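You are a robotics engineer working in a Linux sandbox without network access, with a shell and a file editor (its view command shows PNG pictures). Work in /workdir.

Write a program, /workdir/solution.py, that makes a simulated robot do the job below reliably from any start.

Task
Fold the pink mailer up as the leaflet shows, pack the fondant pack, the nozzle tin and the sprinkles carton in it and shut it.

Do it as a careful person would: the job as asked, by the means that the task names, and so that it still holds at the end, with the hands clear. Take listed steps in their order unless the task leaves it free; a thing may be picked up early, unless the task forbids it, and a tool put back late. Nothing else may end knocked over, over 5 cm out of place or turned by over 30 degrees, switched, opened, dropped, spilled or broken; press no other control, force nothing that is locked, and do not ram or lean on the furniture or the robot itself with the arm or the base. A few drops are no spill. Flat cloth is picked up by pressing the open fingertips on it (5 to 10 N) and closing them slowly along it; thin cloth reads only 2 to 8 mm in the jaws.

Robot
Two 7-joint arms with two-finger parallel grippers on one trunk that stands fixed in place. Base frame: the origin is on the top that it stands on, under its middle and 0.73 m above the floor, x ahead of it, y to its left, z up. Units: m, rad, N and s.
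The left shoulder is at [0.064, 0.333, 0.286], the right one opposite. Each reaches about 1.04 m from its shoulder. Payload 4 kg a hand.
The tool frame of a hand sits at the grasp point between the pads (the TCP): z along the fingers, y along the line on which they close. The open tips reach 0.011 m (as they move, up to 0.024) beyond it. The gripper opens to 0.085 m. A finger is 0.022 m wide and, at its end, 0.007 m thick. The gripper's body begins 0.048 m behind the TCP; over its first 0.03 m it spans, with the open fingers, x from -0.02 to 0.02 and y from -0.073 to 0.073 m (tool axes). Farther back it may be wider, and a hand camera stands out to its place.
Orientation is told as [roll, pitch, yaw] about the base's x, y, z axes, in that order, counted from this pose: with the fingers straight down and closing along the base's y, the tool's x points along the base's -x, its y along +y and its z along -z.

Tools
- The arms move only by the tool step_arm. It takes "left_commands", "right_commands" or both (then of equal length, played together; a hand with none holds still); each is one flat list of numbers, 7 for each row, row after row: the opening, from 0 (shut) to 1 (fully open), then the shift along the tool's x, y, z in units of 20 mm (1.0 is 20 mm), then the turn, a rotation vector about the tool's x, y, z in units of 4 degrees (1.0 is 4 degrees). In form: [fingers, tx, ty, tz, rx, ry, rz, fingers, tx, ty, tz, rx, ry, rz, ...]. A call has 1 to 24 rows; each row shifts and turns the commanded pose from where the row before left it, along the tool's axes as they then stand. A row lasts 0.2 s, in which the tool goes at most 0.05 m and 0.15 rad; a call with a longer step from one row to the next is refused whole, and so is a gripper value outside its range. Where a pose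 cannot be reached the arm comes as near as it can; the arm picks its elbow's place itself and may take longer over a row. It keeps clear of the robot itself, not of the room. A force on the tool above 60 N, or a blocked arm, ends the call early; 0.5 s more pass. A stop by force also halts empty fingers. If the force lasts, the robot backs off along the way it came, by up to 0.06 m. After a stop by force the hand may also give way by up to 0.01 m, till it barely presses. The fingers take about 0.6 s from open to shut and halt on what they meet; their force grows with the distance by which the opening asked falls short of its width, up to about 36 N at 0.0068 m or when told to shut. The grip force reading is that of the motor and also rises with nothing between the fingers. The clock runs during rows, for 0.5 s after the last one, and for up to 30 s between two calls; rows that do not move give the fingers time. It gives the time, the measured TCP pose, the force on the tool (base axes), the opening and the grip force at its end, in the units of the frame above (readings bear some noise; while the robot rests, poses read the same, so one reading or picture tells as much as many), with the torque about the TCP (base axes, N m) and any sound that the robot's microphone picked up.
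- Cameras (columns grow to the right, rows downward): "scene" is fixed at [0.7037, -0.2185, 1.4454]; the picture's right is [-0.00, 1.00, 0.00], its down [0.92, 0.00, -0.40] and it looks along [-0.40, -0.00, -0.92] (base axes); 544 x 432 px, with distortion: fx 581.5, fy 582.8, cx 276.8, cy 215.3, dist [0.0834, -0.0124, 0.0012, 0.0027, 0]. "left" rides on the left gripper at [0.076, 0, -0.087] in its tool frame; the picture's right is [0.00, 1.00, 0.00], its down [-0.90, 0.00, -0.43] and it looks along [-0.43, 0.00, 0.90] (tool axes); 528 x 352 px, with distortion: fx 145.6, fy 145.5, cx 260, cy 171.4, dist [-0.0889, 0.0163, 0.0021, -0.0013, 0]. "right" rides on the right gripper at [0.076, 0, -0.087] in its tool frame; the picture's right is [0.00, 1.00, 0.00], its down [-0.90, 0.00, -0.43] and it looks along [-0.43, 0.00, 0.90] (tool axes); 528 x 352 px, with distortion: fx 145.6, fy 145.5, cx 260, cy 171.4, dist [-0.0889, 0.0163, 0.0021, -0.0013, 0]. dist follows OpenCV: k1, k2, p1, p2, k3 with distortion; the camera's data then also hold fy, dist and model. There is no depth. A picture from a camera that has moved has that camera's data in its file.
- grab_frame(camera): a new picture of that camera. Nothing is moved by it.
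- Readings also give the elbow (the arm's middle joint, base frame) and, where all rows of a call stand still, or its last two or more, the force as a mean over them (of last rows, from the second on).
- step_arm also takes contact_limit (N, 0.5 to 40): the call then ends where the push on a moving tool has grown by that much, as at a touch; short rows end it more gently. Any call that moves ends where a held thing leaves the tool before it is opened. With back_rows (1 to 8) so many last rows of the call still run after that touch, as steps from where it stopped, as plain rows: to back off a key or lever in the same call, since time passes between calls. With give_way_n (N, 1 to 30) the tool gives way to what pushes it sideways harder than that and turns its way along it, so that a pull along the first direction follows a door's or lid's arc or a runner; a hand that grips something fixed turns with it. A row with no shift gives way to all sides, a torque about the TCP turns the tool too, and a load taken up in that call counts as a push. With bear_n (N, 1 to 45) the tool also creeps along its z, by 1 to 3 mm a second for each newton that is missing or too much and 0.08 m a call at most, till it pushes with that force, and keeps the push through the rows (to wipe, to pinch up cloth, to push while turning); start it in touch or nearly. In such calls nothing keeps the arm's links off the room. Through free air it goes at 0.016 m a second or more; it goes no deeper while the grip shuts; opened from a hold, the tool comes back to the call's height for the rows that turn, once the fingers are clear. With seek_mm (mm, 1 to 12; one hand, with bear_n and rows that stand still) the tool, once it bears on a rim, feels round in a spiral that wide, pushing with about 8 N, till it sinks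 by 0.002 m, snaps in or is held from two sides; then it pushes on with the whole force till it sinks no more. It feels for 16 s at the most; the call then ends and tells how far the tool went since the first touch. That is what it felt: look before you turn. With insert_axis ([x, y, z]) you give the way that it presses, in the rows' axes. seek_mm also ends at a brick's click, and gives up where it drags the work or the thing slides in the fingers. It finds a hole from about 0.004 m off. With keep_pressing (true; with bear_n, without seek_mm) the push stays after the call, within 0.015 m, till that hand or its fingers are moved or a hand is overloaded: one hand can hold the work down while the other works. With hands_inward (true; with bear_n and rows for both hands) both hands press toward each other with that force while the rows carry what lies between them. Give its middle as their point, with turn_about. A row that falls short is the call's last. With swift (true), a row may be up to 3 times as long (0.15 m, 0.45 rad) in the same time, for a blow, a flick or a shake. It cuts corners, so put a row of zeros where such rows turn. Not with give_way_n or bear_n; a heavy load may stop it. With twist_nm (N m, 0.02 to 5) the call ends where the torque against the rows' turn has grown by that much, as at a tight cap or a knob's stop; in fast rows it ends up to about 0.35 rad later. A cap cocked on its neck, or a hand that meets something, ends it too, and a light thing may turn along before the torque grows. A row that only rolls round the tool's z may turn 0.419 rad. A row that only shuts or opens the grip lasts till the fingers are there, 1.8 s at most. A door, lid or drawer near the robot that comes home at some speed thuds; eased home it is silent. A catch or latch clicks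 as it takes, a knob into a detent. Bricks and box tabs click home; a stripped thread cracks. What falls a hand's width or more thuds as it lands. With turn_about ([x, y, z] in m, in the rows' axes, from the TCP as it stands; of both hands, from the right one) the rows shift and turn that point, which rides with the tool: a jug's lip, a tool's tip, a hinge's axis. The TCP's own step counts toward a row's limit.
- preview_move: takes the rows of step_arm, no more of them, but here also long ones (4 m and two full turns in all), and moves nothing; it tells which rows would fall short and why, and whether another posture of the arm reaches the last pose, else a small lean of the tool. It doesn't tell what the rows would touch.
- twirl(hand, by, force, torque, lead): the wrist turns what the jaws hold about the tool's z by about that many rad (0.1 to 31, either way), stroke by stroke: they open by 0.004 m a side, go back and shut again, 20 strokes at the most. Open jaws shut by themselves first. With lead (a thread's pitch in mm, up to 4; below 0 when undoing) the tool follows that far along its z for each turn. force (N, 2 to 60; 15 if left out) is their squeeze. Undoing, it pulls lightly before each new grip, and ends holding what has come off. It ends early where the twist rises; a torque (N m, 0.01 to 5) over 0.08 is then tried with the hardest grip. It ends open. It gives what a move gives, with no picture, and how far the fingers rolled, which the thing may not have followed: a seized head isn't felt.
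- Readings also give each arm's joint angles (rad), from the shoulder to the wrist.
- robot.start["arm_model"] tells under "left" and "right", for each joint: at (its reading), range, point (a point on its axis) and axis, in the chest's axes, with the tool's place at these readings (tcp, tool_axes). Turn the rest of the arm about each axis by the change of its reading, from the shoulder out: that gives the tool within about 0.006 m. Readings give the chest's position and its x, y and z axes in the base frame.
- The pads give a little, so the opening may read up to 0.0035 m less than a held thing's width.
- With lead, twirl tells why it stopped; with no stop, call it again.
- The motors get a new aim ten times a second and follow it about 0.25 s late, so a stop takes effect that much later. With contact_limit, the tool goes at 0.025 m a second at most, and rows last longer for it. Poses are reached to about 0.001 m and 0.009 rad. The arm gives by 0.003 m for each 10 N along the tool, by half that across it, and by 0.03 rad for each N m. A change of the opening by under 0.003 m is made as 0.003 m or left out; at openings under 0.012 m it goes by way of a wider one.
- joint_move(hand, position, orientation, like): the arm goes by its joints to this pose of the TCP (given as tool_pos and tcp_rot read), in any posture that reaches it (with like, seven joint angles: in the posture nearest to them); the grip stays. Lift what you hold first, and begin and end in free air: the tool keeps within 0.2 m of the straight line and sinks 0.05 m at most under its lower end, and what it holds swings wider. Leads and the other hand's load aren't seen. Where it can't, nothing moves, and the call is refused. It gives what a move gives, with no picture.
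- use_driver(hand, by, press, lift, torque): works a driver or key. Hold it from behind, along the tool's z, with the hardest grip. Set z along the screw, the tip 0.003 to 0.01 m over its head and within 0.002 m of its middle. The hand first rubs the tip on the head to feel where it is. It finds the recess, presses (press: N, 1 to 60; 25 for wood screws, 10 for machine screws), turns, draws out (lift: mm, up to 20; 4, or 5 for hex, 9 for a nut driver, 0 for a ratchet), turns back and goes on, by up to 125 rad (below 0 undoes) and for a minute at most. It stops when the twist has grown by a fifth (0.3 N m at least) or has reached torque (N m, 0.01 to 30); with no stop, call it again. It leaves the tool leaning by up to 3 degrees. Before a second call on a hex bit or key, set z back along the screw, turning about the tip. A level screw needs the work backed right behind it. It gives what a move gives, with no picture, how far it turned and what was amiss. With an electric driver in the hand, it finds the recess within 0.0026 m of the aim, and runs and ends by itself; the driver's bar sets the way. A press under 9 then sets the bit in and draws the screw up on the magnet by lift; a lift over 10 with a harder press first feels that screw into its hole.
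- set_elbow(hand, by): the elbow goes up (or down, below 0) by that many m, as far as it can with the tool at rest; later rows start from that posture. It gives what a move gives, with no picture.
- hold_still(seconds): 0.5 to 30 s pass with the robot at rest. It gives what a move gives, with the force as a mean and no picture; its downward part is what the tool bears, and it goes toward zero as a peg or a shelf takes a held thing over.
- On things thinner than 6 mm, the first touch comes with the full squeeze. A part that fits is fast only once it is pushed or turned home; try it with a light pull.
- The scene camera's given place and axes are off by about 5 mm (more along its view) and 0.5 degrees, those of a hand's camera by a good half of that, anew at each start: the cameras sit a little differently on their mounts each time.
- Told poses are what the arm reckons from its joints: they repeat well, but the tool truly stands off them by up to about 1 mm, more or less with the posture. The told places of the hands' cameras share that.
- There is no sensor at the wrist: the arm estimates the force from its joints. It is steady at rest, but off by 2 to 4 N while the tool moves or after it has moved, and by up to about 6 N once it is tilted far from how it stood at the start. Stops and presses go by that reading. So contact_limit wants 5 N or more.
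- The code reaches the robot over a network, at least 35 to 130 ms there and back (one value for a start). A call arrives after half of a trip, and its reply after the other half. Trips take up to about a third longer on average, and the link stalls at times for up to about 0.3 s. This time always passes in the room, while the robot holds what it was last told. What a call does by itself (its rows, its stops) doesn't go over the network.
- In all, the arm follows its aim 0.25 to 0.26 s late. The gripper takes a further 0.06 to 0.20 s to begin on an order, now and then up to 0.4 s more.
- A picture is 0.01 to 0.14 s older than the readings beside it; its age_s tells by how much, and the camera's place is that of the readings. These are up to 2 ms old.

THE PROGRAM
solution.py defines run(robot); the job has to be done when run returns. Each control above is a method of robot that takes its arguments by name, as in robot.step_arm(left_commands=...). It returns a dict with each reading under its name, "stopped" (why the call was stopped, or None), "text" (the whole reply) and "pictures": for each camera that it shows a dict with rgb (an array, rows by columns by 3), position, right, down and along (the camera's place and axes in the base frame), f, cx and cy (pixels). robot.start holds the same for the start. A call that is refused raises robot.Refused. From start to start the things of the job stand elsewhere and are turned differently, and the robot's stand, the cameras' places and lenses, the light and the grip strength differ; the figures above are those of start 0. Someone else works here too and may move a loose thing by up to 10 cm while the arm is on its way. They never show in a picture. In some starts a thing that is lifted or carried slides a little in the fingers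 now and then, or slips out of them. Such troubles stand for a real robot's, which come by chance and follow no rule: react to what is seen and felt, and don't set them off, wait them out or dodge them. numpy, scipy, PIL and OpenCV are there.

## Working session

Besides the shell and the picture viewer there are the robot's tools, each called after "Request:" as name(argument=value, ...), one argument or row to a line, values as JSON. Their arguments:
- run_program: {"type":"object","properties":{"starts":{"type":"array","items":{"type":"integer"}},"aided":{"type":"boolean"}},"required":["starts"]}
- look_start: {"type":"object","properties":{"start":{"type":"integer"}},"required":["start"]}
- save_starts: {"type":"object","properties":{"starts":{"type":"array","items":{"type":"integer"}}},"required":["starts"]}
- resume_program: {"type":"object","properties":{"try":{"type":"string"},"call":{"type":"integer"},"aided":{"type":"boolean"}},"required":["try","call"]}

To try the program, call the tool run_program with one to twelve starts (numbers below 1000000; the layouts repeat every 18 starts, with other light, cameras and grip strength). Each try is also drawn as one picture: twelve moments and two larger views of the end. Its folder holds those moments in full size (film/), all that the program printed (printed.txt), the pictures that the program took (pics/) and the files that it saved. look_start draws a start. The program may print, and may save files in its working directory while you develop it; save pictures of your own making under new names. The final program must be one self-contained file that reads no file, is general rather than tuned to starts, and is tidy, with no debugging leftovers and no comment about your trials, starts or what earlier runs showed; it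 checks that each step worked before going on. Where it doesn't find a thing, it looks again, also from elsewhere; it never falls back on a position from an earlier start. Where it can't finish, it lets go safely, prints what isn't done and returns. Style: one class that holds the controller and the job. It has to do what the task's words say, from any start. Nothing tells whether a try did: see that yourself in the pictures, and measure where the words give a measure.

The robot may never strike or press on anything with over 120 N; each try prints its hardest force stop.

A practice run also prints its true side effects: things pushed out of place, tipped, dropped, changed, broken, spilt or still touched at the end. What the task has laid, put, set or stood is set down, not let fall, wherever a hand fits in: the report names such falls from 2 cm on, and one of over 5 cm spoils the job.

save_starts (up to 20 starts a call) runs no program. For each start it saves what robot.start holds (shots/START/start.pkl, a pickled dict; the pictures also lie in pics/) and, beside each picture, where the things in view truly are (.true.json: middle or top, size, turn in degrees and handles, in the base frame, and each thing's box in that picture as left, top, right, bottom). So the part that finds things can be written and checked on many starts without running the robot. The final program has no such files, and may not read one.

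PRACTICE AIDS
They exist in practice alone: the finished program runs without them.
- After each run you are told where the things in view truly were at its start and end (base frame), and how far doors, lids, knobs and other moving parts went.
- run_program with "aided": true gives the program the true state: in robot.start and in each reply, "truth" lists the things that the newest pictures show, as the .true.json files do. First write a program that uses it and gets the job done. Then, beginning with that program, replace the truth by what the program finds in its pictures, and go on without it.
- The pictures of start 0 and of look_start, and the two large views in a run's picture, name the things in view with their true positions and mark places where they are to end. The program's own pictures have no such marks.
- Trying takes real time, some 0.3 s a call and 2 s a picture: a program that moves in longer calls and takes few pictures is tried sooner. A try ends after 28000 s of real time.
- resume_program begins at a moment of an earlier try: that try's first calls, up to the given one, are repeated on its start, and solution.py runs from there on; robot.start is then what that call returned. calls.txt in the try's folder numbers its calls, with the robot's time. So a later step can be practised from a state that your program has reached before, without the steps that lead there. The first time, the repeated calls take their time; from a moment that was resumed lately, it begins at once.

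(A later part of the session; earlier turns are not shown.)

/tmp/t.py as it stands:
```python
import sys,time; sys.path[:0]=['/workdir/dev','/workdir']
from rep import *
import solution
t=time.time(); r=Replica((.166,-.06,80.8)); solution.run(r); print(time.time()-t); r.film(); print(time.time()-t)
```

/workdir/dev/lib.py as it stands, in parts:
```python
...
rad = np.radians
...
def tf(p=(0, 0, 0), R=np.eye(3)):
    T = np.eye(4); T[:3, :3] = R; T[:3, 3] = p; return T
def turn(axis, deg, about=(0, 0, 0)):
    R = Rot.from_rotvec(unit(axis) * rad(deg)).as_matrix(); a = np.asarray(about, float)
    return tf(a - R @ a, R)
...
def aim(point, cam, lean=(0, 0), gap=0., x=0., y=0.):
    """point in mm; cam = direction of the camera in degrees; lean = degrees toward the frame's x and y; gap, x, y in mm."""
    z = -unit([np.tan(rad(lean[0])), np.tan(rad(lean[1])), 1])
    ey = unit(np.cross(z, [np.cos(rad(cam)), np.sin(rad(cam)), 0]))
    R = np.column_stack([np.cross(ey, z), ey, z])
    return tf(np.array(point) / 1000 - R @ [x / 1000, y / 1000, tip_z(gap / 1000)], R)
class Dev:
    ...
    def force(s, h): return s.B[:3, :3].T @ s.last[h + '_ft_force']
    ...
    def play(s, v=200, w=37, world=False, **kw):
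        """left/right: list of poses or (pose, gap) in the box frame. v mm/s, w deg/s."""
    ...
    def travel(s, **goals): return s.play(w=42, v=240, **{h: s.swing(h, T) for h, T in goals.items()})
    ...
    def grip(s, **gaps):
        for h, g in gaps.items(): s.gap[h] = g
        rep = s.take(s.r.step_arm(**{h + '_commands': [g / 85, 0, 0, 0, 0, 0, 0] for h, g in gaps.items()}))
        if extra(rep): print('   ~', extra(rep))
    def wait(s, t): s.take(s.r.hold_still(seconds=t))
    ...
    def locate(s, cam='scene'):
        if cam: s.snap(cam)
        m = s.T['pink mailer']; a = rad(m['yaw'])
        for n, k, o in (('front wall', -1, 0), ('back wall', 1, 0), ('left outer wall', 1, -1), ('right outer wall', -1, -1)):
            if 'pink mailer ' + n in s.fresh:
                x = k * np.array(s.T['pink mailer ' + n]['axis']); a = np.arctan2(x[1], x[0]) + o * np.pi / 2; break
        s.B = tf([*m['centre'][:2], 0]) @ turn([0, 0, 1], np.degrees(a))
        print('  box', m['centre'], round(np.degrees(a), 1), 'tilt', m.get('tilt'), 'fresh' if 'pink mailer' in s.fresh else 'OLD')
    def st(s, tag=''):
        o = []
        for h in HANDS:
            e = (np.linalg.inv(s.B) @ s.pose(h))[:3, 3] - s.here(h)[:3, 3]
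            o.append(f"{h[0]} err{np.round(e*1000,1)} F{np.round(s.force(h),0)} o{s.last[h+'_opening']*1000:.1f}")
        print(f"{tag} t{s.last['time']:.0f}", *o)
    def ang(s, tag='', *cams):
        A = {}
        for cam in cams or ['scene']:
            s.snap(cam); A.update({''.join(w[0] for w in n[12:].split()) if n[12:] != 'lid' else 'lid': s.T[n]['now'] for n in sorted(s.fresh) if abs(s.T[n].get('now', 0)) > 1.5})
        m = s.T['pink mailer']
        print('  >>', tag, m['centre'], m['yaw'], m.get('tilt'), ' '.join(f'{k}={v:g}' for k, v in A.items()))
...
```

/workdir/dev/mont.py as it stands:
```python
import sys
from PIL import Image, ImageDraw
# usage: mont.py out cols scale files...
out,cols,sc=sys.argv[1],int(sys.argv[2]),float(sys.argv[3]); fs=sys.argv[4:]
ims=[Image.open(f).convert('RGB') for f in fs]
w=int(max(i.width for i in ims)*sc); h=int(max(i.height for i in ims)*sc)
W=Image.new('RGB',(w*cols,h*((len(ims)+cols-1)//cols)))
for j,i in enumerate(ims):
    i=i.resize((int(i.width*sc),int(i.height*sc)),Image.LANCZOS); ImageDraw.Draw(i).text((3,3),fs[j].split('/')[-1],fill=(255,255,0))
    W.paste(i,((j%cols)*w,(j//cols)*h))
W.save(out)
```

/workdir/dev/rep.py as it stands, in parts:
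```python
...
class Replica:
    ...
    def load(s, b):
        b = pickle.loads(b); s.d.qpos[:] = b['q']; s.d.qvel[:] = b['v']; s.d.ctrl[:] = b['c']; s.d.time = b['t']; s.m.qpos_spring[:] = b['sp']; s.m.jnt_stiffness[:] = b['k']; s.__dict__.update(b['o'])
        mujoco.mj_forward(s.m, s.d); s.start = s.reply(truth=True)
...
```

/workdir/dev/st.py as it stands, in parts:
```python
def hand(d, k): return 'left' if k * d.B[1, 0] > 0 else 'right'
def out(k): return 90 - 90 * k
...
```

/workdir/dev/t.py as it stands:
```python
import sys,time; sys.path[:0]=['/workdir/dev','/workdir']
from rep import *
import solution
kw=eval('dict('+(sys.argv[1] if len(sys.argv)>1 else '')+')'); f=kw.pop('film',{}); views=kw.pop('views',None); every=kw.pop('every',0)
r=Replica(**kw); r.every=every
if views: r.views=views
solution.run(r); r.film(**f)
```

View /workdir/runs/024_start8/film.png

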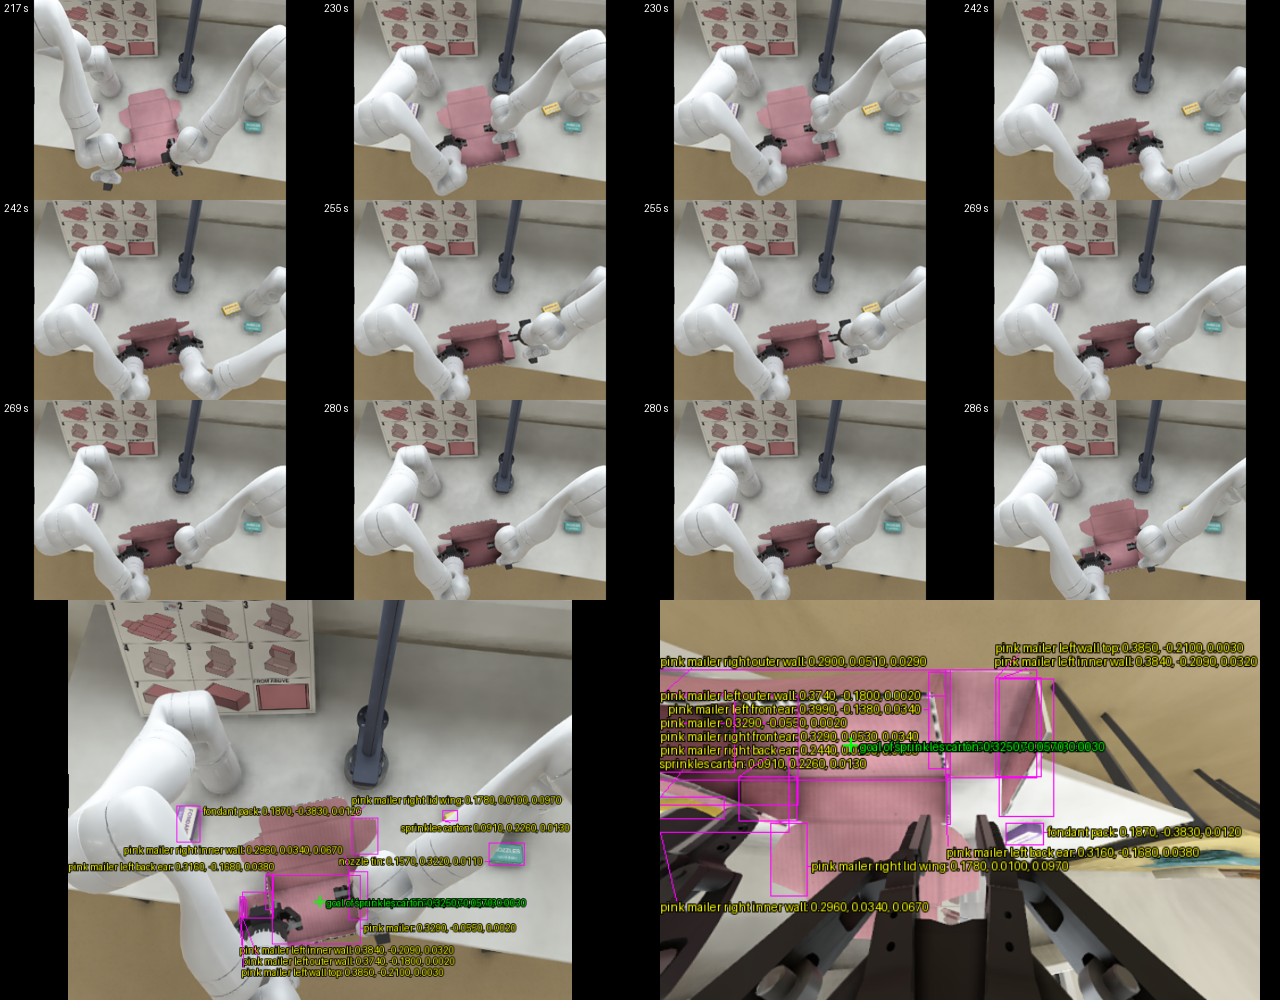

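```bash
cd /workdir
cat >> dev/st.py <<'E'
def lift_outer(d, k):
    P = hand(d, k)
    back = lambda u, z: aim((k * u, 8, z), -90, (k * 6, -9), y=k * 7)
    d.grip(**{P: 0}); d.travel(**{P: back(182, 90)}); d.play(**{P: back(182, 10)})
    d.play(**{P: [back(178, 2), back(162, 2)]}, v=50); d.st('push')
    d.play(**{P: [back(103 + 59 * np.cos(rad(a)), 2 + 62 * np.sin(rad(a)) - a * .1) for a in (5, 12, 20, 30, 40, 50)]}, v=120); d.wait(2); d.ang('50', P)
    d.play(**{P: [back(175, 45), back(175, 70)]}); d.ang('rest', P)
def prop(k, u, z, psi, gap=64, lean=15):
    """The front finger's inner corner at (u, z) on the outer wall."""
    T = aim((k * u, -42, z), out(k), (0, -lean), gap=gap, x=-11, y=k * (gap / 2 + 3.5))
    return turn([0, 0, 1], k * psi, (k * u / 1000, -.042, 0)) @ T
def seat(d, k):
    P = hand(d, k); name = 'pink mailer ' + ('right' if k > 0 else 'left')
    d.grip(**{P: 64}); d.travel(**{P: prop(k, 180, 70, -5)})
    d.play(**{P: [prop(k, 180, 14, -5), prop(k, 160, 20, -5), prop(k, 147, 32, -5), prop(k, 128, 46, -5), prop(k, 104.5, 54, -5)]}, v=120); d.st('up'); d.ang('up', P)
    d.play(**{P: prop(k, 104.5, 54, 15)}); d.ang('over', P)
    for u, z in ((104.5, 47), (101, 42), (98, 38), (97, 35), (97, 32), (97, 29)):
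        d.play(**{P: prop(k, u, z, 15)}, v=30); d.wait(1.5); d.st('seat'); d.ang('seat', P)
        if d.force(P)[2] > 42 or d.T[name + ' wall top']['now'] > 86: break
    d.play(**{P: [prop(k, 104, 56, 15), prop(k, 130, 80, 15)]}, v=60); d.ang('free', P)
E
cat > dev/e22.py <<'E'
def run(robot):
    if type(robot).__name__ == 'Replica': robot.load(open('/workdir/v/s2.pkl', 'rb').read())
    d = Dev(robot); d.locate('left'); d.gap['right'] = 0
    if type(robot).__name__ == 'Replica': d.cmd['right'] = tf(*robot.cmd['right'])
    lift_outer(d, 1); seat(d, 1)
E
cat dev/lib.py dev/st.py dev/e22.py > solution.py; time python3 dev/t.py "pose=(.305,0,90),views=[(-90,10,.35),(-20,35,.45)],film=dict(cols=5,most=10)" 2>&1 | cut -c1-260 | tail -34
```

```text
      contacts:  
  box [0.3132, -0.0707, 0.0015] 110.1 tilt 0.0 fresh
push t142 l err[ 3.  -0.2  0.7] F[ 6. -0.  2.] o0.0 r err[-2.   0.2  1.7] F[-4.  0.  6.] o2.7
      contacts: L back ear/R pad1 18, L back ear/R pad-1 23, L coupler1/R inner wall 1, L follower1/R inner wall 1, L pad-1/R inner wall 6, L pad-1/R wall top 6 ['left wrist x 0.40', 'left wrist x 0.43']
  >> 50 [0.3138, -0.0716, 0.0015] 109.8 0.0 bw=87.4 fw=77.9 lbe=90.5 lfe=83.1 liw=79 llw=-1.9 lwt=17.1 rbe=86.8 rfe=83.4 riw=79.4 row=49.1 rwt=18.5 tf=1.6
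      contacts: L back ear/R pad1 23, L back ear/R pad-1 13, L pad-1/R wall top 3 
  >> rest [0.314, -0.0714, 0.0015] 109.6 0.0 bw=87.4 fw=77.9 lbe=90.6 lfe=83.1 liw=78.9 llw=-1.9 lwt=17.1 rbe=86.8 rfe=83.4 riw=77.9 row=18.5 rwt=17.7 tf=1.6
up t153 l err[ 1.1 -0.5 -0.1] F[ 2. -1. -0.] o64.1 r err[-1.1  0.9  1.6] F[-2.  2.  5.] o2.7
      contacts: L back ear/R pad1 13, L back ear/R pad-1 20, L pad1/R inner wall 11, L pad1/R wall top 5, L pad1/R outer wall 2 
  >> up [0.3173, -0.0727, 0.0018] 107.7 0.2 bw=87.5 fw=77.7 lbe=92.5 lfe=83.1 liw=79.1 llw=-1.9 lwt=17.1 rbe=89.3 rfe=88.3 riw=79.1 row=84 rwt=17.4
      contacts: L back ear/R pad1 10, L back ear/R pad-1 14, L pad1/R outer wall 2 
  >> over [0.3175, -0.0725, 0.0017] 107.7 0.1 bw=87.5 fw=77.7 lbe=92.6 lfe=83.1 liw=79.1 llw=-1.8 lwt=17 rbe=89.4 rfe=88.5 riw=79.2 row=84.7 rwt=17.3
seat t156 l err[ 1.2 -0.8  2.9] F[ 2. -2. 10.] o65.0 r err[-0.5  0.7  1.6] F[-1.  1.  5.] o2.7
      contacts: L back ear/R pad1 17, L back ear/R pad-1 30, L pad1/R outer wall 4, L pad-1/R inner wall 9 
  >> seat [0.3176, -0.0722, 0.0015] 107.5 0.0 bw=87.5 fw=77.8 lbe=92.6 lfe=83 liw=79.1 llw=-2 lwt=17 rbe=89.4 rfe=88.4 riw=78.8 row=84.4 rwt=19.7
seat t159 l err[ 1.9 -0.9  6.9] F[ 4. -2. 23.] o66.7 r err[-0.6  0.7  1.6] F[-1.  1.  5.] o2.8
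      contacts: L back ear/R pad1 14, L back ear/R pad-1 23, L pad1/R outer wall 7, L pad-1/R inner wall 20 
  >> seat [0.3175, -0.0722, 0.0015] 107.8 0.0 bw=87.6 fw=77.7 lbe=92.4 lfe=83.3 liw=79.2 lwt=16.9 rbe=89.6 rfe=89.1 riw=78.8 rlw=-2.2 row=87 rwt=20.7
seat t161 l err[ 2.  -0.8 10. ] F[ 4. -2. 33.] o68.0 r err[-0.8  0.6  1.5] F[-2.  1.  5.] o2.7
      contacts: L back ear/R pad1 13, L back ear/R pad-1 25, L pad1/R outer wall 11, L pad-1/R inner wall 28 
  >> seat [0.3174, -0.0722, 0.0015] 108.0 0.0 bw=87.7 fw=77.6 lbe=92.2 lfe=83.6 liw=79.3 lwt=16.9 rbe=90 rfe=90 riw=79 rlw=-2.3 row=89.9 rwt=19.2
seat t163 l err[ 2.8 -0.6 12.3] F[ 6. -1. 40.] o69.0 r err[-1.   0.7  1.5] F[-2.  1.  5.] o2.7
      contacts: L back ear/R pad1 11, L back ear/R pad-1 19, L pad1/R outer wall 13, L pad-1/R inner wall 34 
  >> seat [0.3172, -0.0722, 0.0015] 108.2 0.0 bw=87.8 fw=77.4 lbe=92.1 lfe=83.7 liw=79.3 lwt=16.8 rbe=90 rfe=90.1 riw=79.2 rlw=-2.3 row=90 rwt=21.7
seat t165 l err[ 2.7 -0.5 14.4] F[ 5. -1. 47.] o70.1 r err[-1.1  0.9  1.4] F[-2.  2.  5.] o2.8
      contacts: L back ear/R pad1 11, L back ear/R pad-1 19, L pad1/R outer wall 15, L pad-1/R inner wall 40 
  >> seat [0.317, -0.0723, 0.0015] 108.4 0.0 bw=87.9 fw=77.1 lbe=91.9 lfe=83.8 liw=79.4 lwt=16.8 rbe=90 rfe=89.9 riw=79.6 rlw=-2.3 row=89.9 rwt=24.5
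      contacts: L back ear/R pad1 20, L back ear/R pad-1 25, L pad1/R outer wall 14, L pad-1/R inner wall 38, L pad1/R wall top 3 
  >> free [0.3209, -0.0718, 0.0015] 106.5 0.0 bw=87.7 fw=77.5 lbe=93.7 lfe=83.3 liw=78.7 lwt=17.1 rbe=87.2 rfe=84.4 riw=78.3 row=48.3 rwt=17.2
real	0m7.755s
user	0m7.360s
sys	0m0.236s
```

View /workdir/v/r.png

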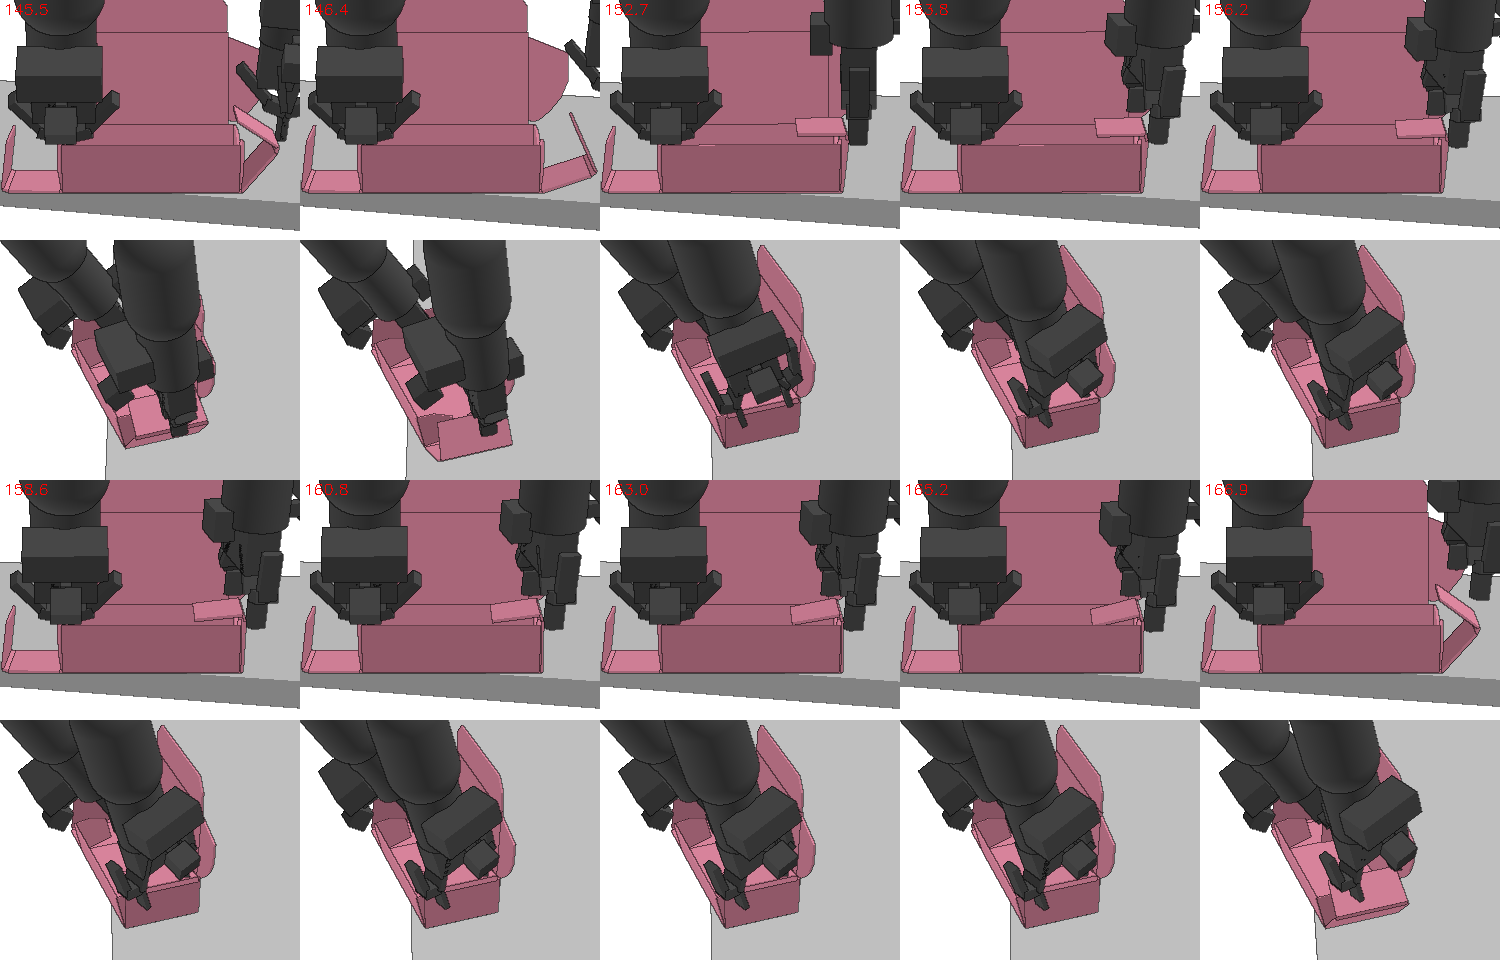

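```bash
cd /workdir && python3 - <<'E'
s=open('/workdir/dev/st.py').read()
s=s.replace("""    for u, z in ((104.5, 47), (101, 42), (98, 38), (97, 35), (97, 32), (97, 29)):
        d.play(**{P: prop(k, u, z, 15)}, v=30)""","""    for u, z, psi in ((104.5, 46, 15), (106, 42, 21), (108, 38, 27), (108, 35, 30), (108, 32, 32), (108, 29, 33)):
        d.play(**{P: prop(k, u, z, psi)}, v=30)""").replace("[prop(k, 104, 56, 15), prop(k, 130, 80, 15)]","[prop(k, 108, 56, 25), prop(k, 130, 80, 15)]")
open('/workdir/dev/st.py','w').write(s)
E
cat dev/lib.py dev/st.py dev/e22.py > solution.py; time python3 dev/t.py "pose=(.305,0,90),views=[(-90,10,.35),(-20,35,.45)],film=dict(cols=5,most=10)" 2>&1 | cut -c1-260 | tail -24
```

```text
      contacts: L back ear/R pad1 13, L back ear/R pad-1 20, L pad1/R inner wall 11, L pad1/R wall top 5, L pad1/R outer wall 2 
  >> up [0.3173, -0.0727, 0.0018] 107.7 0.2 bw=87.5 fw=77.7 lbe=92.5 lfe=83.1 liw=79.1 llw=-1.9 lwt=17.1 rbe=89.3 rfe=88.3 riw=79.1 row=84 rwt=17.4
      contacts: L back ear/R pad1 10, L back ear/R pad-1 14, L pad1/R outer wall 2 
  >> over [0.3175, -0.0725, 0.0017] 107.7 0.1 bw=87.5 fw=77.7 lbe=92.6 lfe=83.1 liw=79.1 llw=-1.8 lwt=17 rbe=89.4 rfe=88.5 riw=79.2 row=84.7 rwt=17.3
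seat t156 l err[ 1.3 -0.9  3.7] F[ 3. -2. 12.] o65.2 r err[-0.5  0.7  1.6] F[-1.  1.  5.] o2.8
      contacts: L back ear/R pad1 15, L back ear/R pad-1 28, L pad1/R outer wall 4, L pad-1/R inner wall 11 
  >> seat [0.3177, -0.0723, 0.0015] 107.5 0.0 bw=87.5 fw=77.7 lbe=92.5 lfe=83.1 liw=79.1 llw=-2 lwt=17 rbe=89.3 rfe=88.4 riw=78.9 row=84.2 rwt=20.6
seat t158 l err[ 0.4 -0.3  6.2] F[ 1. -1. 20.] o66.5 r err[-0.6  0.6  1.6] F[-1.  1.  5.] o2.8
      contacts: L back ear/R pad1 19, L back ear/R pad-1 24, L pad-1/R inner wall 22 ['left q7 limit']
  >> seat [0.3176, -0.0721, 0.0015] 107.8 0.0 bw=87.5 fw=77.7 lbe=92.4 lfe=83.3 liw=79.2 lwt=17 rbe=89.8 rfe=89.6 riw=82.2 rlw=-1.9 row=88.5 rwt=30.3
seat t161 l err[2.  1.  8.3] F[ 4.  2. 27.] o67.5 r err[-0.8  0.6  1.5] F[-2.  1.  5.] o2.8
      contacts: L back ear/R pad1 11, L back ear/R pad-1 22, L pad-1/R inner wall 26, L pad-1/R wall top 7 ['left q7 limit']
  >> seat [0.3175, -0.0721, 0.0015] 108.0 0.0 bw=87.6 fw=77.6 lbe=92.2 lfe=83.6 liw=79.3 lwt=17 rbe=90.5 rfe=90.4 riw=88.3 rlw=-2.3 row=90.1 rwt=42.4
seat t163 l err[3.8 2.1 9.8] F[ 8.  4. 32.] o68.1 r err[-1.1  0.6  1.5] F[-2.  1.  5.] o2.8
      contacts: L back ear/R pad1 11, L back ear/R pad-1 19, L pad-1/R wall top 26, L pad-1/R inner wall 20 ['left q7 limit']
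  >> seat [0.3174, -0.0722, 0.0015] 108.3 0.0 bw=87.6 fw=77.4 lbe=92 lfe=83.8 liw=79.4 lwt=16.9 rbe=97.2 rfe=91.8 riw=85.8 rlw=-2.3 row=90.4 rwt=52.5
seat t165 l err[ 4.6  3.1 11.1] F[ 9.  6. 37.] o68.8 r err[-1.6  0.7  1.5] F[-3.  1.  5.] o2.7
      contacts: L back ear/R pad1 12, L back ear/R pad-1 19, L pad-1/R wall top 38, L pad-1/R inner wall 6 ['left q7 limit']
  >> seat [0.3173, -0.0724, 0.0015] 108.7 0.0 bw=87.6 fw=77.3 lbe=91.7 lfe=84 liw=79.3 llw=1.6 lwt=16.9 rbe=99.3 rfe=93.2 riw=81.3 rlw=-2.3 row=90.5 rwt=64.1
seat t167 l err[ 5.   3.9 12.6] F[10.  8. 42.] o69.6 r err[-2.1  0.7  1.4] F[-4.  1.  5.] o2.7
      contacts: L back ear/R pad1 12, L back ear/R pad-1 21, L pad-1/R wall top 42 ['left q7 limit']
  >> seat [0.3172, -0.0725, 0.0015] 109.1 0.0 bw=87.7 fw=77.4 lbe=91.3 lfe=84.4 liw=79.4 llw=2.2 lwt=16.9 rbe=98.4 rfe=94.2 riw=80.5 rlw=-2.3 row=90.5 rwt=72.7
      contacts: L back ear/R pad1 30, L back ear/R pad-1 25, L pad-1/R wall top 38, L pad-1/R inner wall 9, L pad1/R outer wall 3, L pad1/R wall top 2 ['left q7 limit']
  >> free [0.3216, -0.0714, 0.0015] 106.6 0.0 bw=87.8 fw=77.8 lbe=93.5 lfe=83.5 liw=78.7 llw=1.7 lwt=17.2 rbe=87.2 rfe=83.5 riw=78.3 row=49 rwt=37.5
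real	0m6.795s
user	0m6.918s
sys	0m0.071s
```

```bash
cd /workdir && python3 - <<'E'
s=open('/workdir/dev/st.py').read()
s=s.replace("out(k), (0, -lean), gap=gap, x=-11, y=k * (gap / 2 + 3.5))","out(-k), (0, -lean), gap=gap, x=11, y=-k * (gap / 2 + 3.5))")
s=s.replace("(108, 38, 27), (108, 35, 30), (108, 32, 32), (108, 29, 33)):","(108, 38, 27), (108, 35, 29), (108, 32, 30), (108, 29, 30), (108, 27, 30), (108, 25, 30), (108, 24, 30)):").replace("d.force(P)[2] > 42 or","d.force(P)[2] > 50 or").replace("v=30); d.wait(1.5); d.st('seat')","v=30); d.wait(2); d.st('seat')")
open('/workdir/dev/st.py','w').write(s)
E
cat dev/lib.py dev/st.py dev/e22.py > solution.py; time python3 dev/t.py "pose=(.305,0,90),views=[(-90,10,.35),(-20,35,.45)],film=dict(cols=5,most=10)" 2>&1 | cut -c1-230 | tail -34
```

```text
  >> 50 [0.3138, -0.0716, 0.0015] 109.8 0.0 bw=87.4 fw=77.9 lbe=90.5 lfe=83.1 liw=79 llw=-1.9 lwt=17.1 rbe=86.8 rfe=83.4 riw=79.4 row=49.1 rwt=18.5 tf=1.6
      contacts: L back ear/R pad1 23, L back ear/R pad-1 13, L pad-1/R wall top 3 
  >> rest [0.314, -0.0714, 0.0015] 109.6 0.0 bw=87.4 fw=77.9 lbe=90.6 lfe=83.1 liw=78.9 llw=-1.9 lwt=17.1 rbe=86.8 rfe=83.4 riw=77.9 row=18.5 rwt=17.7 tf=1.6
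up t153 l err[ 1.1 -0.5 -0.1] F[ 2. -1. -0.] o64.1 r err[-1.1  0.9  1.6] F[-2.  2.  5.] o2.7
      contacts: L back ear/R pad1 17, L back ear/R pad-1 19, L pad-1/R inner wall 11, L pad-1/R wall top 9, L pad-1/R outer wall 2 
  >> up [0.3172, -0.0727, 0.0018] 107.8 0.2 bw=87.5 fw=77.8 lbe=92.5 lfe=83.1 liw=79.1 llw=-1.9 lwt=17.1 rbe=89.3 rfe=88.3 riw=79 row=84.1 rwt=17.4
      contacts: L back ear/R pad1 10, L back ear/R pad-1 14, L pad-1/R outer wall 2 
  >> over [0.3174, -0.0725, 0.0017] 107.7 0.1 bw=87.5 fw=77.8 lbe=92.6 lfe=83.1 liw=79.1 llw=-1.8 lwt=17.1 rbe=89.4 rfe=88.5 riw=79 row=84.7 rwt=17.4
seat t157 l err[ 1.3 -0.9  3.7] F[ 3. -2. 12.] o65.3 r err[-0.5  0.7  1.6] F[-1.  1.  5.] o2.8
      contacts: L back ear/R pad1 11, L back ear/R pad-1 24, L pad-1/R outer wall 5, L pad1/R inner wall 11 
  >> seat [0.3175, -0.0722, 0.0015] 107.6 0.0 bw=87.5 fw=77.8 lbe=92.5 lfe=83.1 liw=79 llw=-2 lwt=17 rbe=89.3 rfe=88.4 riw=78.9 row=84.2 rwt=20.5
seat t159 l err[ 0.4 -0.2  6.2] F[ 1. -0. 20.] o66.5 r err[-0.6  0.6  1.6] F[-1.  1.  5.] o2.6
      contacts: L back ear/R pad1 15, L back ear/R pad-1 27, L pad1/R inner wall 21 
  >> seat [0.3175, -0.0721, 0.0015] 107.8 0.0 bw=87.5 fw=77.8 lbe=92.3 lfe=83.3 liw=79.2 lwt=17 rbe=89.8 rfe=89.6 riw=82.2 rlw=-1.9 row=88.6 rwt=30.3
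seat t162 l err[2.1 1.1 8.2] F[ 4.  2. 27.] o67.5 r err[-0.8  0.6  1.5] F[-2.  1.  5.] o2.8
      contacts: L back ear/R pad1 11, L back ear/R pad-1 22, L pad1/R inner wall 26, L pad1/R wall top 7 
  >> seat [0.3174, -0.0721, 0.0015] 108.1 0.0 bw=87.6 fw=77.7 lbe=92.1 lfe=83.6 liw=79.3 lwt=16.9 rbe=90.5 rfe=90.4 riw=88.3 rlw=-2.3 row=90.1 rwt=42.8
seat t165 l err[3.2 1.9 9.8] F[ 6.  4. 32.] o68.2 r err[-1.1  0.6  1.5] F[-2.  1.  5.] o2.8
      contacts: L back ear/R pad1 11, L back ear/R pad-1 19, L pad1/R wall top 25, L pad1/R inner wall 19 
  >> seat [0.3172, -0.0721, 0.0015] 108.4 0.0 bw=87.6 fw=77.5 lbe=91.9 lfe=83.9 liw=79.4 lwt=16.8 rbe=94.4 rfe=91.3 riw=86.4 rlw=-2.3 row=90.3 rwt=51.6
seat t168 l err[ 3.2  2.7 11.3] F[ 6.  5. 37.] o69.0 r err[-1.5  0.7  1.4] F[-3.  1.  5.] o2.8
      contacts: L back ear/R pad1 11, L back ear/R pad-1 19, L pad1/R wall top 38, L pad1/R inner wall 7 
  >> seat [0.3171, -0.0722, 0.0015] 108.8 0.0 bw=87.7 fw=77.5 lbe=91.5 lfe=84.4 liw=79.5 llw=1.9 lwt=16.8 rbe=95.4 rfe=92.3 riw=81.4 rlw=-2.3 row=90.3 rwt=61.8
seat t170 l err[ 2.8  2.5 12.7] F[ 6.  5. 42.] o69.7 r err[-1.5  0.7  1.4] F[-3.  1.  5.] o2.7
      contacts: L back ear/R pad1 11, L back ear/R pad-1 19, L pad1/R wall top 43 
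  >> seat [0.3171, -0.0722, 0.0015] 108.8 0.0 bw=87.7 fw=77.8 lbe=91.5 lfe=84.6 liw=79.4 llw=2.1 lwt=16.8 rbe=95.3 rfe=93.1 riw=81.3 rlw=-2.3 row=90.3 rwt=72.1
seat t173 l err[ 2.7  2.3 13.9] F[ 5.  5. 46.] o70.2 r err[-1.5  0.8  1.3] F[-3.  2.  4.] o2.8
      contacts: L back ear/R pad1 12, L back ear/R pad-1 19, L pad1/R wall top 46 
  >> seat [0.317, -0.0721, 0.0015] 108.8 0.0 bw=87.7 fw=77.8 lbe=91.5 lfe=84.7 liw=79.4 llw=2.2 lwt=16.8 rbe=95.1 rfe=93 riw=81.3 rlw=-2.2 row=90.3 rwt=75.6
seat t176 l err[ 2.7  2.  15.2] F[ 5.  4. 50.] o70.8 r err[-1.4  0.8  1.3] F[-3.  2.  4.] o2.7
      contacts: L back ear/R pad1 12, L back ear/R pad-1 19, L pad1/R wall top 50 
  >> seat [0.317, -0.0721, 0.0015] 108.8 0.0 bw=87.7 fw=77.8 lbe=91.5 lfe=84.7 liw=79.3 llw=2.2 lwt=16.8 rbe=94.9 rfe=92.9 riw=81.2 rlw=-2.2 row=90.3 rwt=77.7
      contacts: L back ear/R pad1 22, L back ear/R pad-1 15, L pad1/R wall top 46, L pad1/R inner wall 6, L pad-1/R outer wall 3, L pad-1/R wall top 2 
  >> free [0.3209, -0.0713, 0.0015] 106.8 0.0 bw=87.7 fw=78.3 lbe=93.3 lfe=83.6 liw=78.8 llw=1.8 lwt=17.1 rbe=87.2 rfe=83.3 riw=77.2 row=48.8 rwt=41.2
real	0m7.555s
user	0m7.614s
sys	0m0.104s
```

Request:
resume_program(
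  try="024_start8",
  call=170,
  aided=true,
)

```text
start 8: the program ran to its end; ended at 298 s after 45 calls; force stops 0; side effects: kit box left back ear is still touched; picture: runs/025_start8/film.png
truly, at the start (base frame, m): pink mailer middle [0.166, -0.06, 0.002], turned 81.0 degrees; fondant pack middle [0.187, -0.383, 0.012], turned 0.0 degrees; pink mailer inside top [0.162, -0.059, 0.003], turned 81.0 degrees; nozzle tin middle [0.157, 0.322, 0.011], turned 93.0 degrees; sprinkles carton middle [0.091, 0.226, 0.013], turned 119.0 degrees; pink mailer right front ear middle [0.269, 0.049, 0.002], turned to -0.0 degrees (shut 90.0, open 0.0); pink mailer left front ear middle [0.228, -0.197, 0.002], turned to -0.0 degrees (shut 90.0, open 0.0); pink mailer right inner wall middle [0.198, 0.134, 0.002], turned to 0.0 degrees (shut 90.0, open 0.0); pink mailer right wall top middle [0.193, 0.103, 0.002], turned to 0.0 degrees (shut 90.0, open 0.0); pink mailer front wall middle [0.25, -0.074, 0.002], turned to 0.0 degrees (shut 90.0, open 0.0); pink mailer right outer wall middle [0.188, 0.071, 0.002], turned to -0.0 degrees (shut 90.0, open 0.0); pink mailer left outer wall middle [0.144, -0.191, 0.002], turned to -0.0 degrees (shut 90.0, open 0.0); pink mailer left wall top middle [0.139, -0.222, 0.002], turned to 0.0 degrees (shut 90.0, open 0.0); pink mailer left inner wall middle [0.134, -0.254, 0.002], turned to 0.0 degrees (shut 90.0, open 0.0); pink mailer right back ear middle [0.103, 0.077, 0.002], turned to 0.0 degrees (shut 90.0, open 0.0)
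truly, at the end (base frame, m): pink mailer middle [0.329, -0.071, 0.002], turned 104.0 degrees; fondant pack middle [0.187, -0.383, 0.012], turned 0.0 degrees; pink mailer inside top [0.326, -0.072, 0.004], turned 104.0 degrees; nozzle tin middle [0.157, 0.322, 0.011], turned 93.0 degrees; sprinkles carton middle [0.091, 0.226, 0.013], turned 119.0 degrees; pink mailer left back ear middle [0.32, -0.174, 0.031], turned to 96.1 degrees (shut 90.0, open 0.0); pink mailer right inner wall middle [0.303, 0.036, 0.063], turned to 74.5 degrees (shut 90.0, open 0.0); pink mailer right lid wing middle [0.236, 0.022, 0.117], turned to 0.0 degrees (shut 90.0, open 0.0); pink mailer left outer wall middle [0.361, -0.2, 0.002], turned to 1.2 degrees (shut 90.0, open 0.0); pink mailer left front ear middle [0.391, -0.161, 0.034], turned to 85.4 degrees (shut 90.0, open 0.0); pink mailer left inner wall middle [0.369, -0.229, 0.032], turned to 88.6 degrees (shut 90.0, open 0.0); pink mailer right outer wall middle [0.301, 0.046, 0.027], turned to 52.5 degrees (shut 90.0, open 0.0); pink mailer right back ear middle [0.272, 0.019, 0.033], turned to 87.0 degrees (shut 90.0, open 0.0); pink mailer left wall top middle [0.369, -0.231, 0.003], turned to 10.2 degrees (shut 90.0, open 0.0); pink mailer left lid wing middle [0.291, -0.198, 0.115], turned to 0.2 degrees (shut 90.0, open 0.0); pink mailer right front ear middle [0.342, 0.037, 0.035], turned to 83.8 degrees (shut 90.0, open 0.0)
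truly, parts that move: pink mailer right front ear turns from 90 (shut) to 0 (open) degrees: -0 at the start, -0 to 96.8 on the way, 83.8 at the end; pink mailer left front ear turns from 90 (shut) to 0 (open) degrees: -0 at the start, -0 to 85.6 on the way, 85.4 at the end; pink mailer right inner wall turns from 90 (shut) to 0 (open) degrees: 0 at the start, 0 to 115.7 on the way, 74.5 at the end; pink mailer right wall top turns from 90 (shut) to 0 (open) degrees: 0 at the start, 0 to 72.9 on the way, 38.5 at the end; pink mailer front wall turns from 90 (shut) to 0 (open) degrees: 0 at the start, 0 to 78.5 on the way, 78.5 at the end; pink mailer right outer wall turns from 90 (shut) to 0 (open) degrees: -0 at the start, -0 to 91.5 on the way, 52.5 at the end; pink mailer left outer wall turns from 90 (shut) to 0 (open) degrees: -0 at the start, -0 to 1.2 on the way, 1.2 at the end; pink mailer left wall top turns from 90 (shut) to 0 (open) degrees: 0 at the start, 0 to 10.3 on the way, 10.2 at the end
2] 110.0 0 lbe=90.8 lfe=85.5 liw=88.6 lwt=10.3 rbe=86.9 rfe=85.3 riw=103.3 row=44.8 rwt=15.1
  >> rest [0.319, -0.07, 0.002] 109.0 0 bw=85.1 lbe=91 lfe=85.5 liw=88.6 lwt=10.3 rbe=86.9 riw=89.1 row=19.7
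up t260 l err[0.4 0.3 0.2] F[-0.  0. -1.] o64.3 r err[-1.5  1.4 -0.4] F[-4.  1.  7.] o3.1
  >> up [0.322, -0.072, 0.002] 107.0 0 lbe=93.5 lfe=85.5 liw=88.6 lwt=10.3 rbe=88.4 rfe=87.4 riw=88.8 row=82.6 rwt=10.1
  >> over [0.323, -0.072, 0.002] 107.0 0 lbe=93.7 lfe=85.5 liw=88.6 rbe=88.5 rfe=87.5 riw=88.8 row=83 rwt=10.1
seat t265 l err[-0.8  0.3  2.5] F[ 0. -0.  8.] o63.9 r err[-1.   1.2 -0.4] F[-3.  1.  6.] o2.7
  >> seat [0.323, -0.072, 0.002] 107.0 0 lbe=93.7 lfe=85.5 liw=88.6 rbe=88.6 rfe=87.8 riw=93.4 row=83.9 rwt=10.8
seat t269 l err[-1.5  0.5  5.5] F[-1.  1. 16.] o64.3 r err[-0.6  1.2 -0.2] F[-2.  1.  6.] o2.7
  >> seat [0.323, -0.072, 0.002] 107.0 0 lbe=93.7 lfe=85.5 liw=88.6 rbe=89.4 rfe=89.3 riw=100.9 row=89.2 rwt=16.3
seat t273 l err[-0.8  2.5  7. ] F[ 2.  4. 20.] o68.3 r err[-0.6  1.2 -0.1] F[-3.  2.  7.] o2.7
  >> seat [0.323, -0.072, 0.002] 107.0 0 lbe=93.7 lfe=85.5 liw=88.6 rbe=105.8 rfe=95.1 riw=100.9 row=91.4 rwt=25.7
seat t277 l err[-0.9  3.2  8.4] F[ 2.  6. 22.] o69.4 r err[-0.7  1.1 -0.1] F[-2.  1.  6.] o2.7
  >> seat [0.323, -0.072, 0.002] 107.0 0 lbe=93.7 lfe=85.5 liw=88.6 rbe=106.9 rfe=95.4 riw=82 row=91.5 rwt=43.6
seat t280 l err[-1.6  3.5  9. ] F[ 1.  6. 25.] o70.0 r err[-0.7  1.1 -0.1] F[-3.  1.  7.] o2.7
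  >> seat [0.324, -0.072, 0.002] 106.0 0 lbe=93.7 lfe=85.4 liw=88.6 rbe=102.2 rfe=96.8 riw=72.6 row=91.2 rwt=58.7
seat t284 l err[-3.1  5.5 11. ] F[ 1.  8. 29.] o71.1 r err[-0.6  1.  -0.1] F[-2.  1.  7.] o2.7
  >> seat [0.324, -0.072, 0.002] 106.0 0 lbe=93.8 lfe=85.4 liw=88.6 rbe=101 rfe=96.5 riw=72.3 row=91.1 rwt=61.2
seat t288 l err[-3.5  6.  11.8] F[ 0. 10. 31.] o72.1 r err[-0.5  0.8 -0.1] F[-2.  1.  6.] o2.7
  >> seat [0.324, -0.072, 0.002] 106.0 0 lbe=93.9 lfe=85.4 liw=88.6 rbe=99.7 rfe=96.1 riw=72.3 row=91 rwt=63.9
seat t292 l err[-4.2  7.5 12.3] F[-1. 12. 32.] o72.8 r err[-0.5  0.8 -0.1] F[-2.  1.  6.] o2.7
  >> seat [0.324, -0.072, 0.002] 106.0 0 lbe=93.9 lfe=85.4 liw=88.6 rbe=90 rfe=94.5 riw=72.4 row=90.4 rwt=67.8
seat t295 l err[-3.5  7.6 12.5] F[-1. 12. 32.] o73.1 r err[-0.4  0.8 -0.1] F[-2.  1.  6.] o2.7
  >> seat [0.324, -0.072, 0.002] 106.0 0 lbe=94 lfe=85.4 liw=88.6 rbe=89.4 rfe=90.9 riw=76.1 row=89 rwt=72.9
  >> free [0.329, -0.071, 0.002] 104.0 1 lbe=96.1 lfe=85.4 liw=88.6 lwt=10.2 rbe=87 rfe=83.8 riw=74.5 row=52.5
```

```bash
cd /workdir && P=runs/024_start8/pics; python3 dev/mont.py v/m.png 2 1.3 $P/224_left.png $P/226_left.png $P/229_left.png $P/245_left.png
```

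```text
(no output)
```

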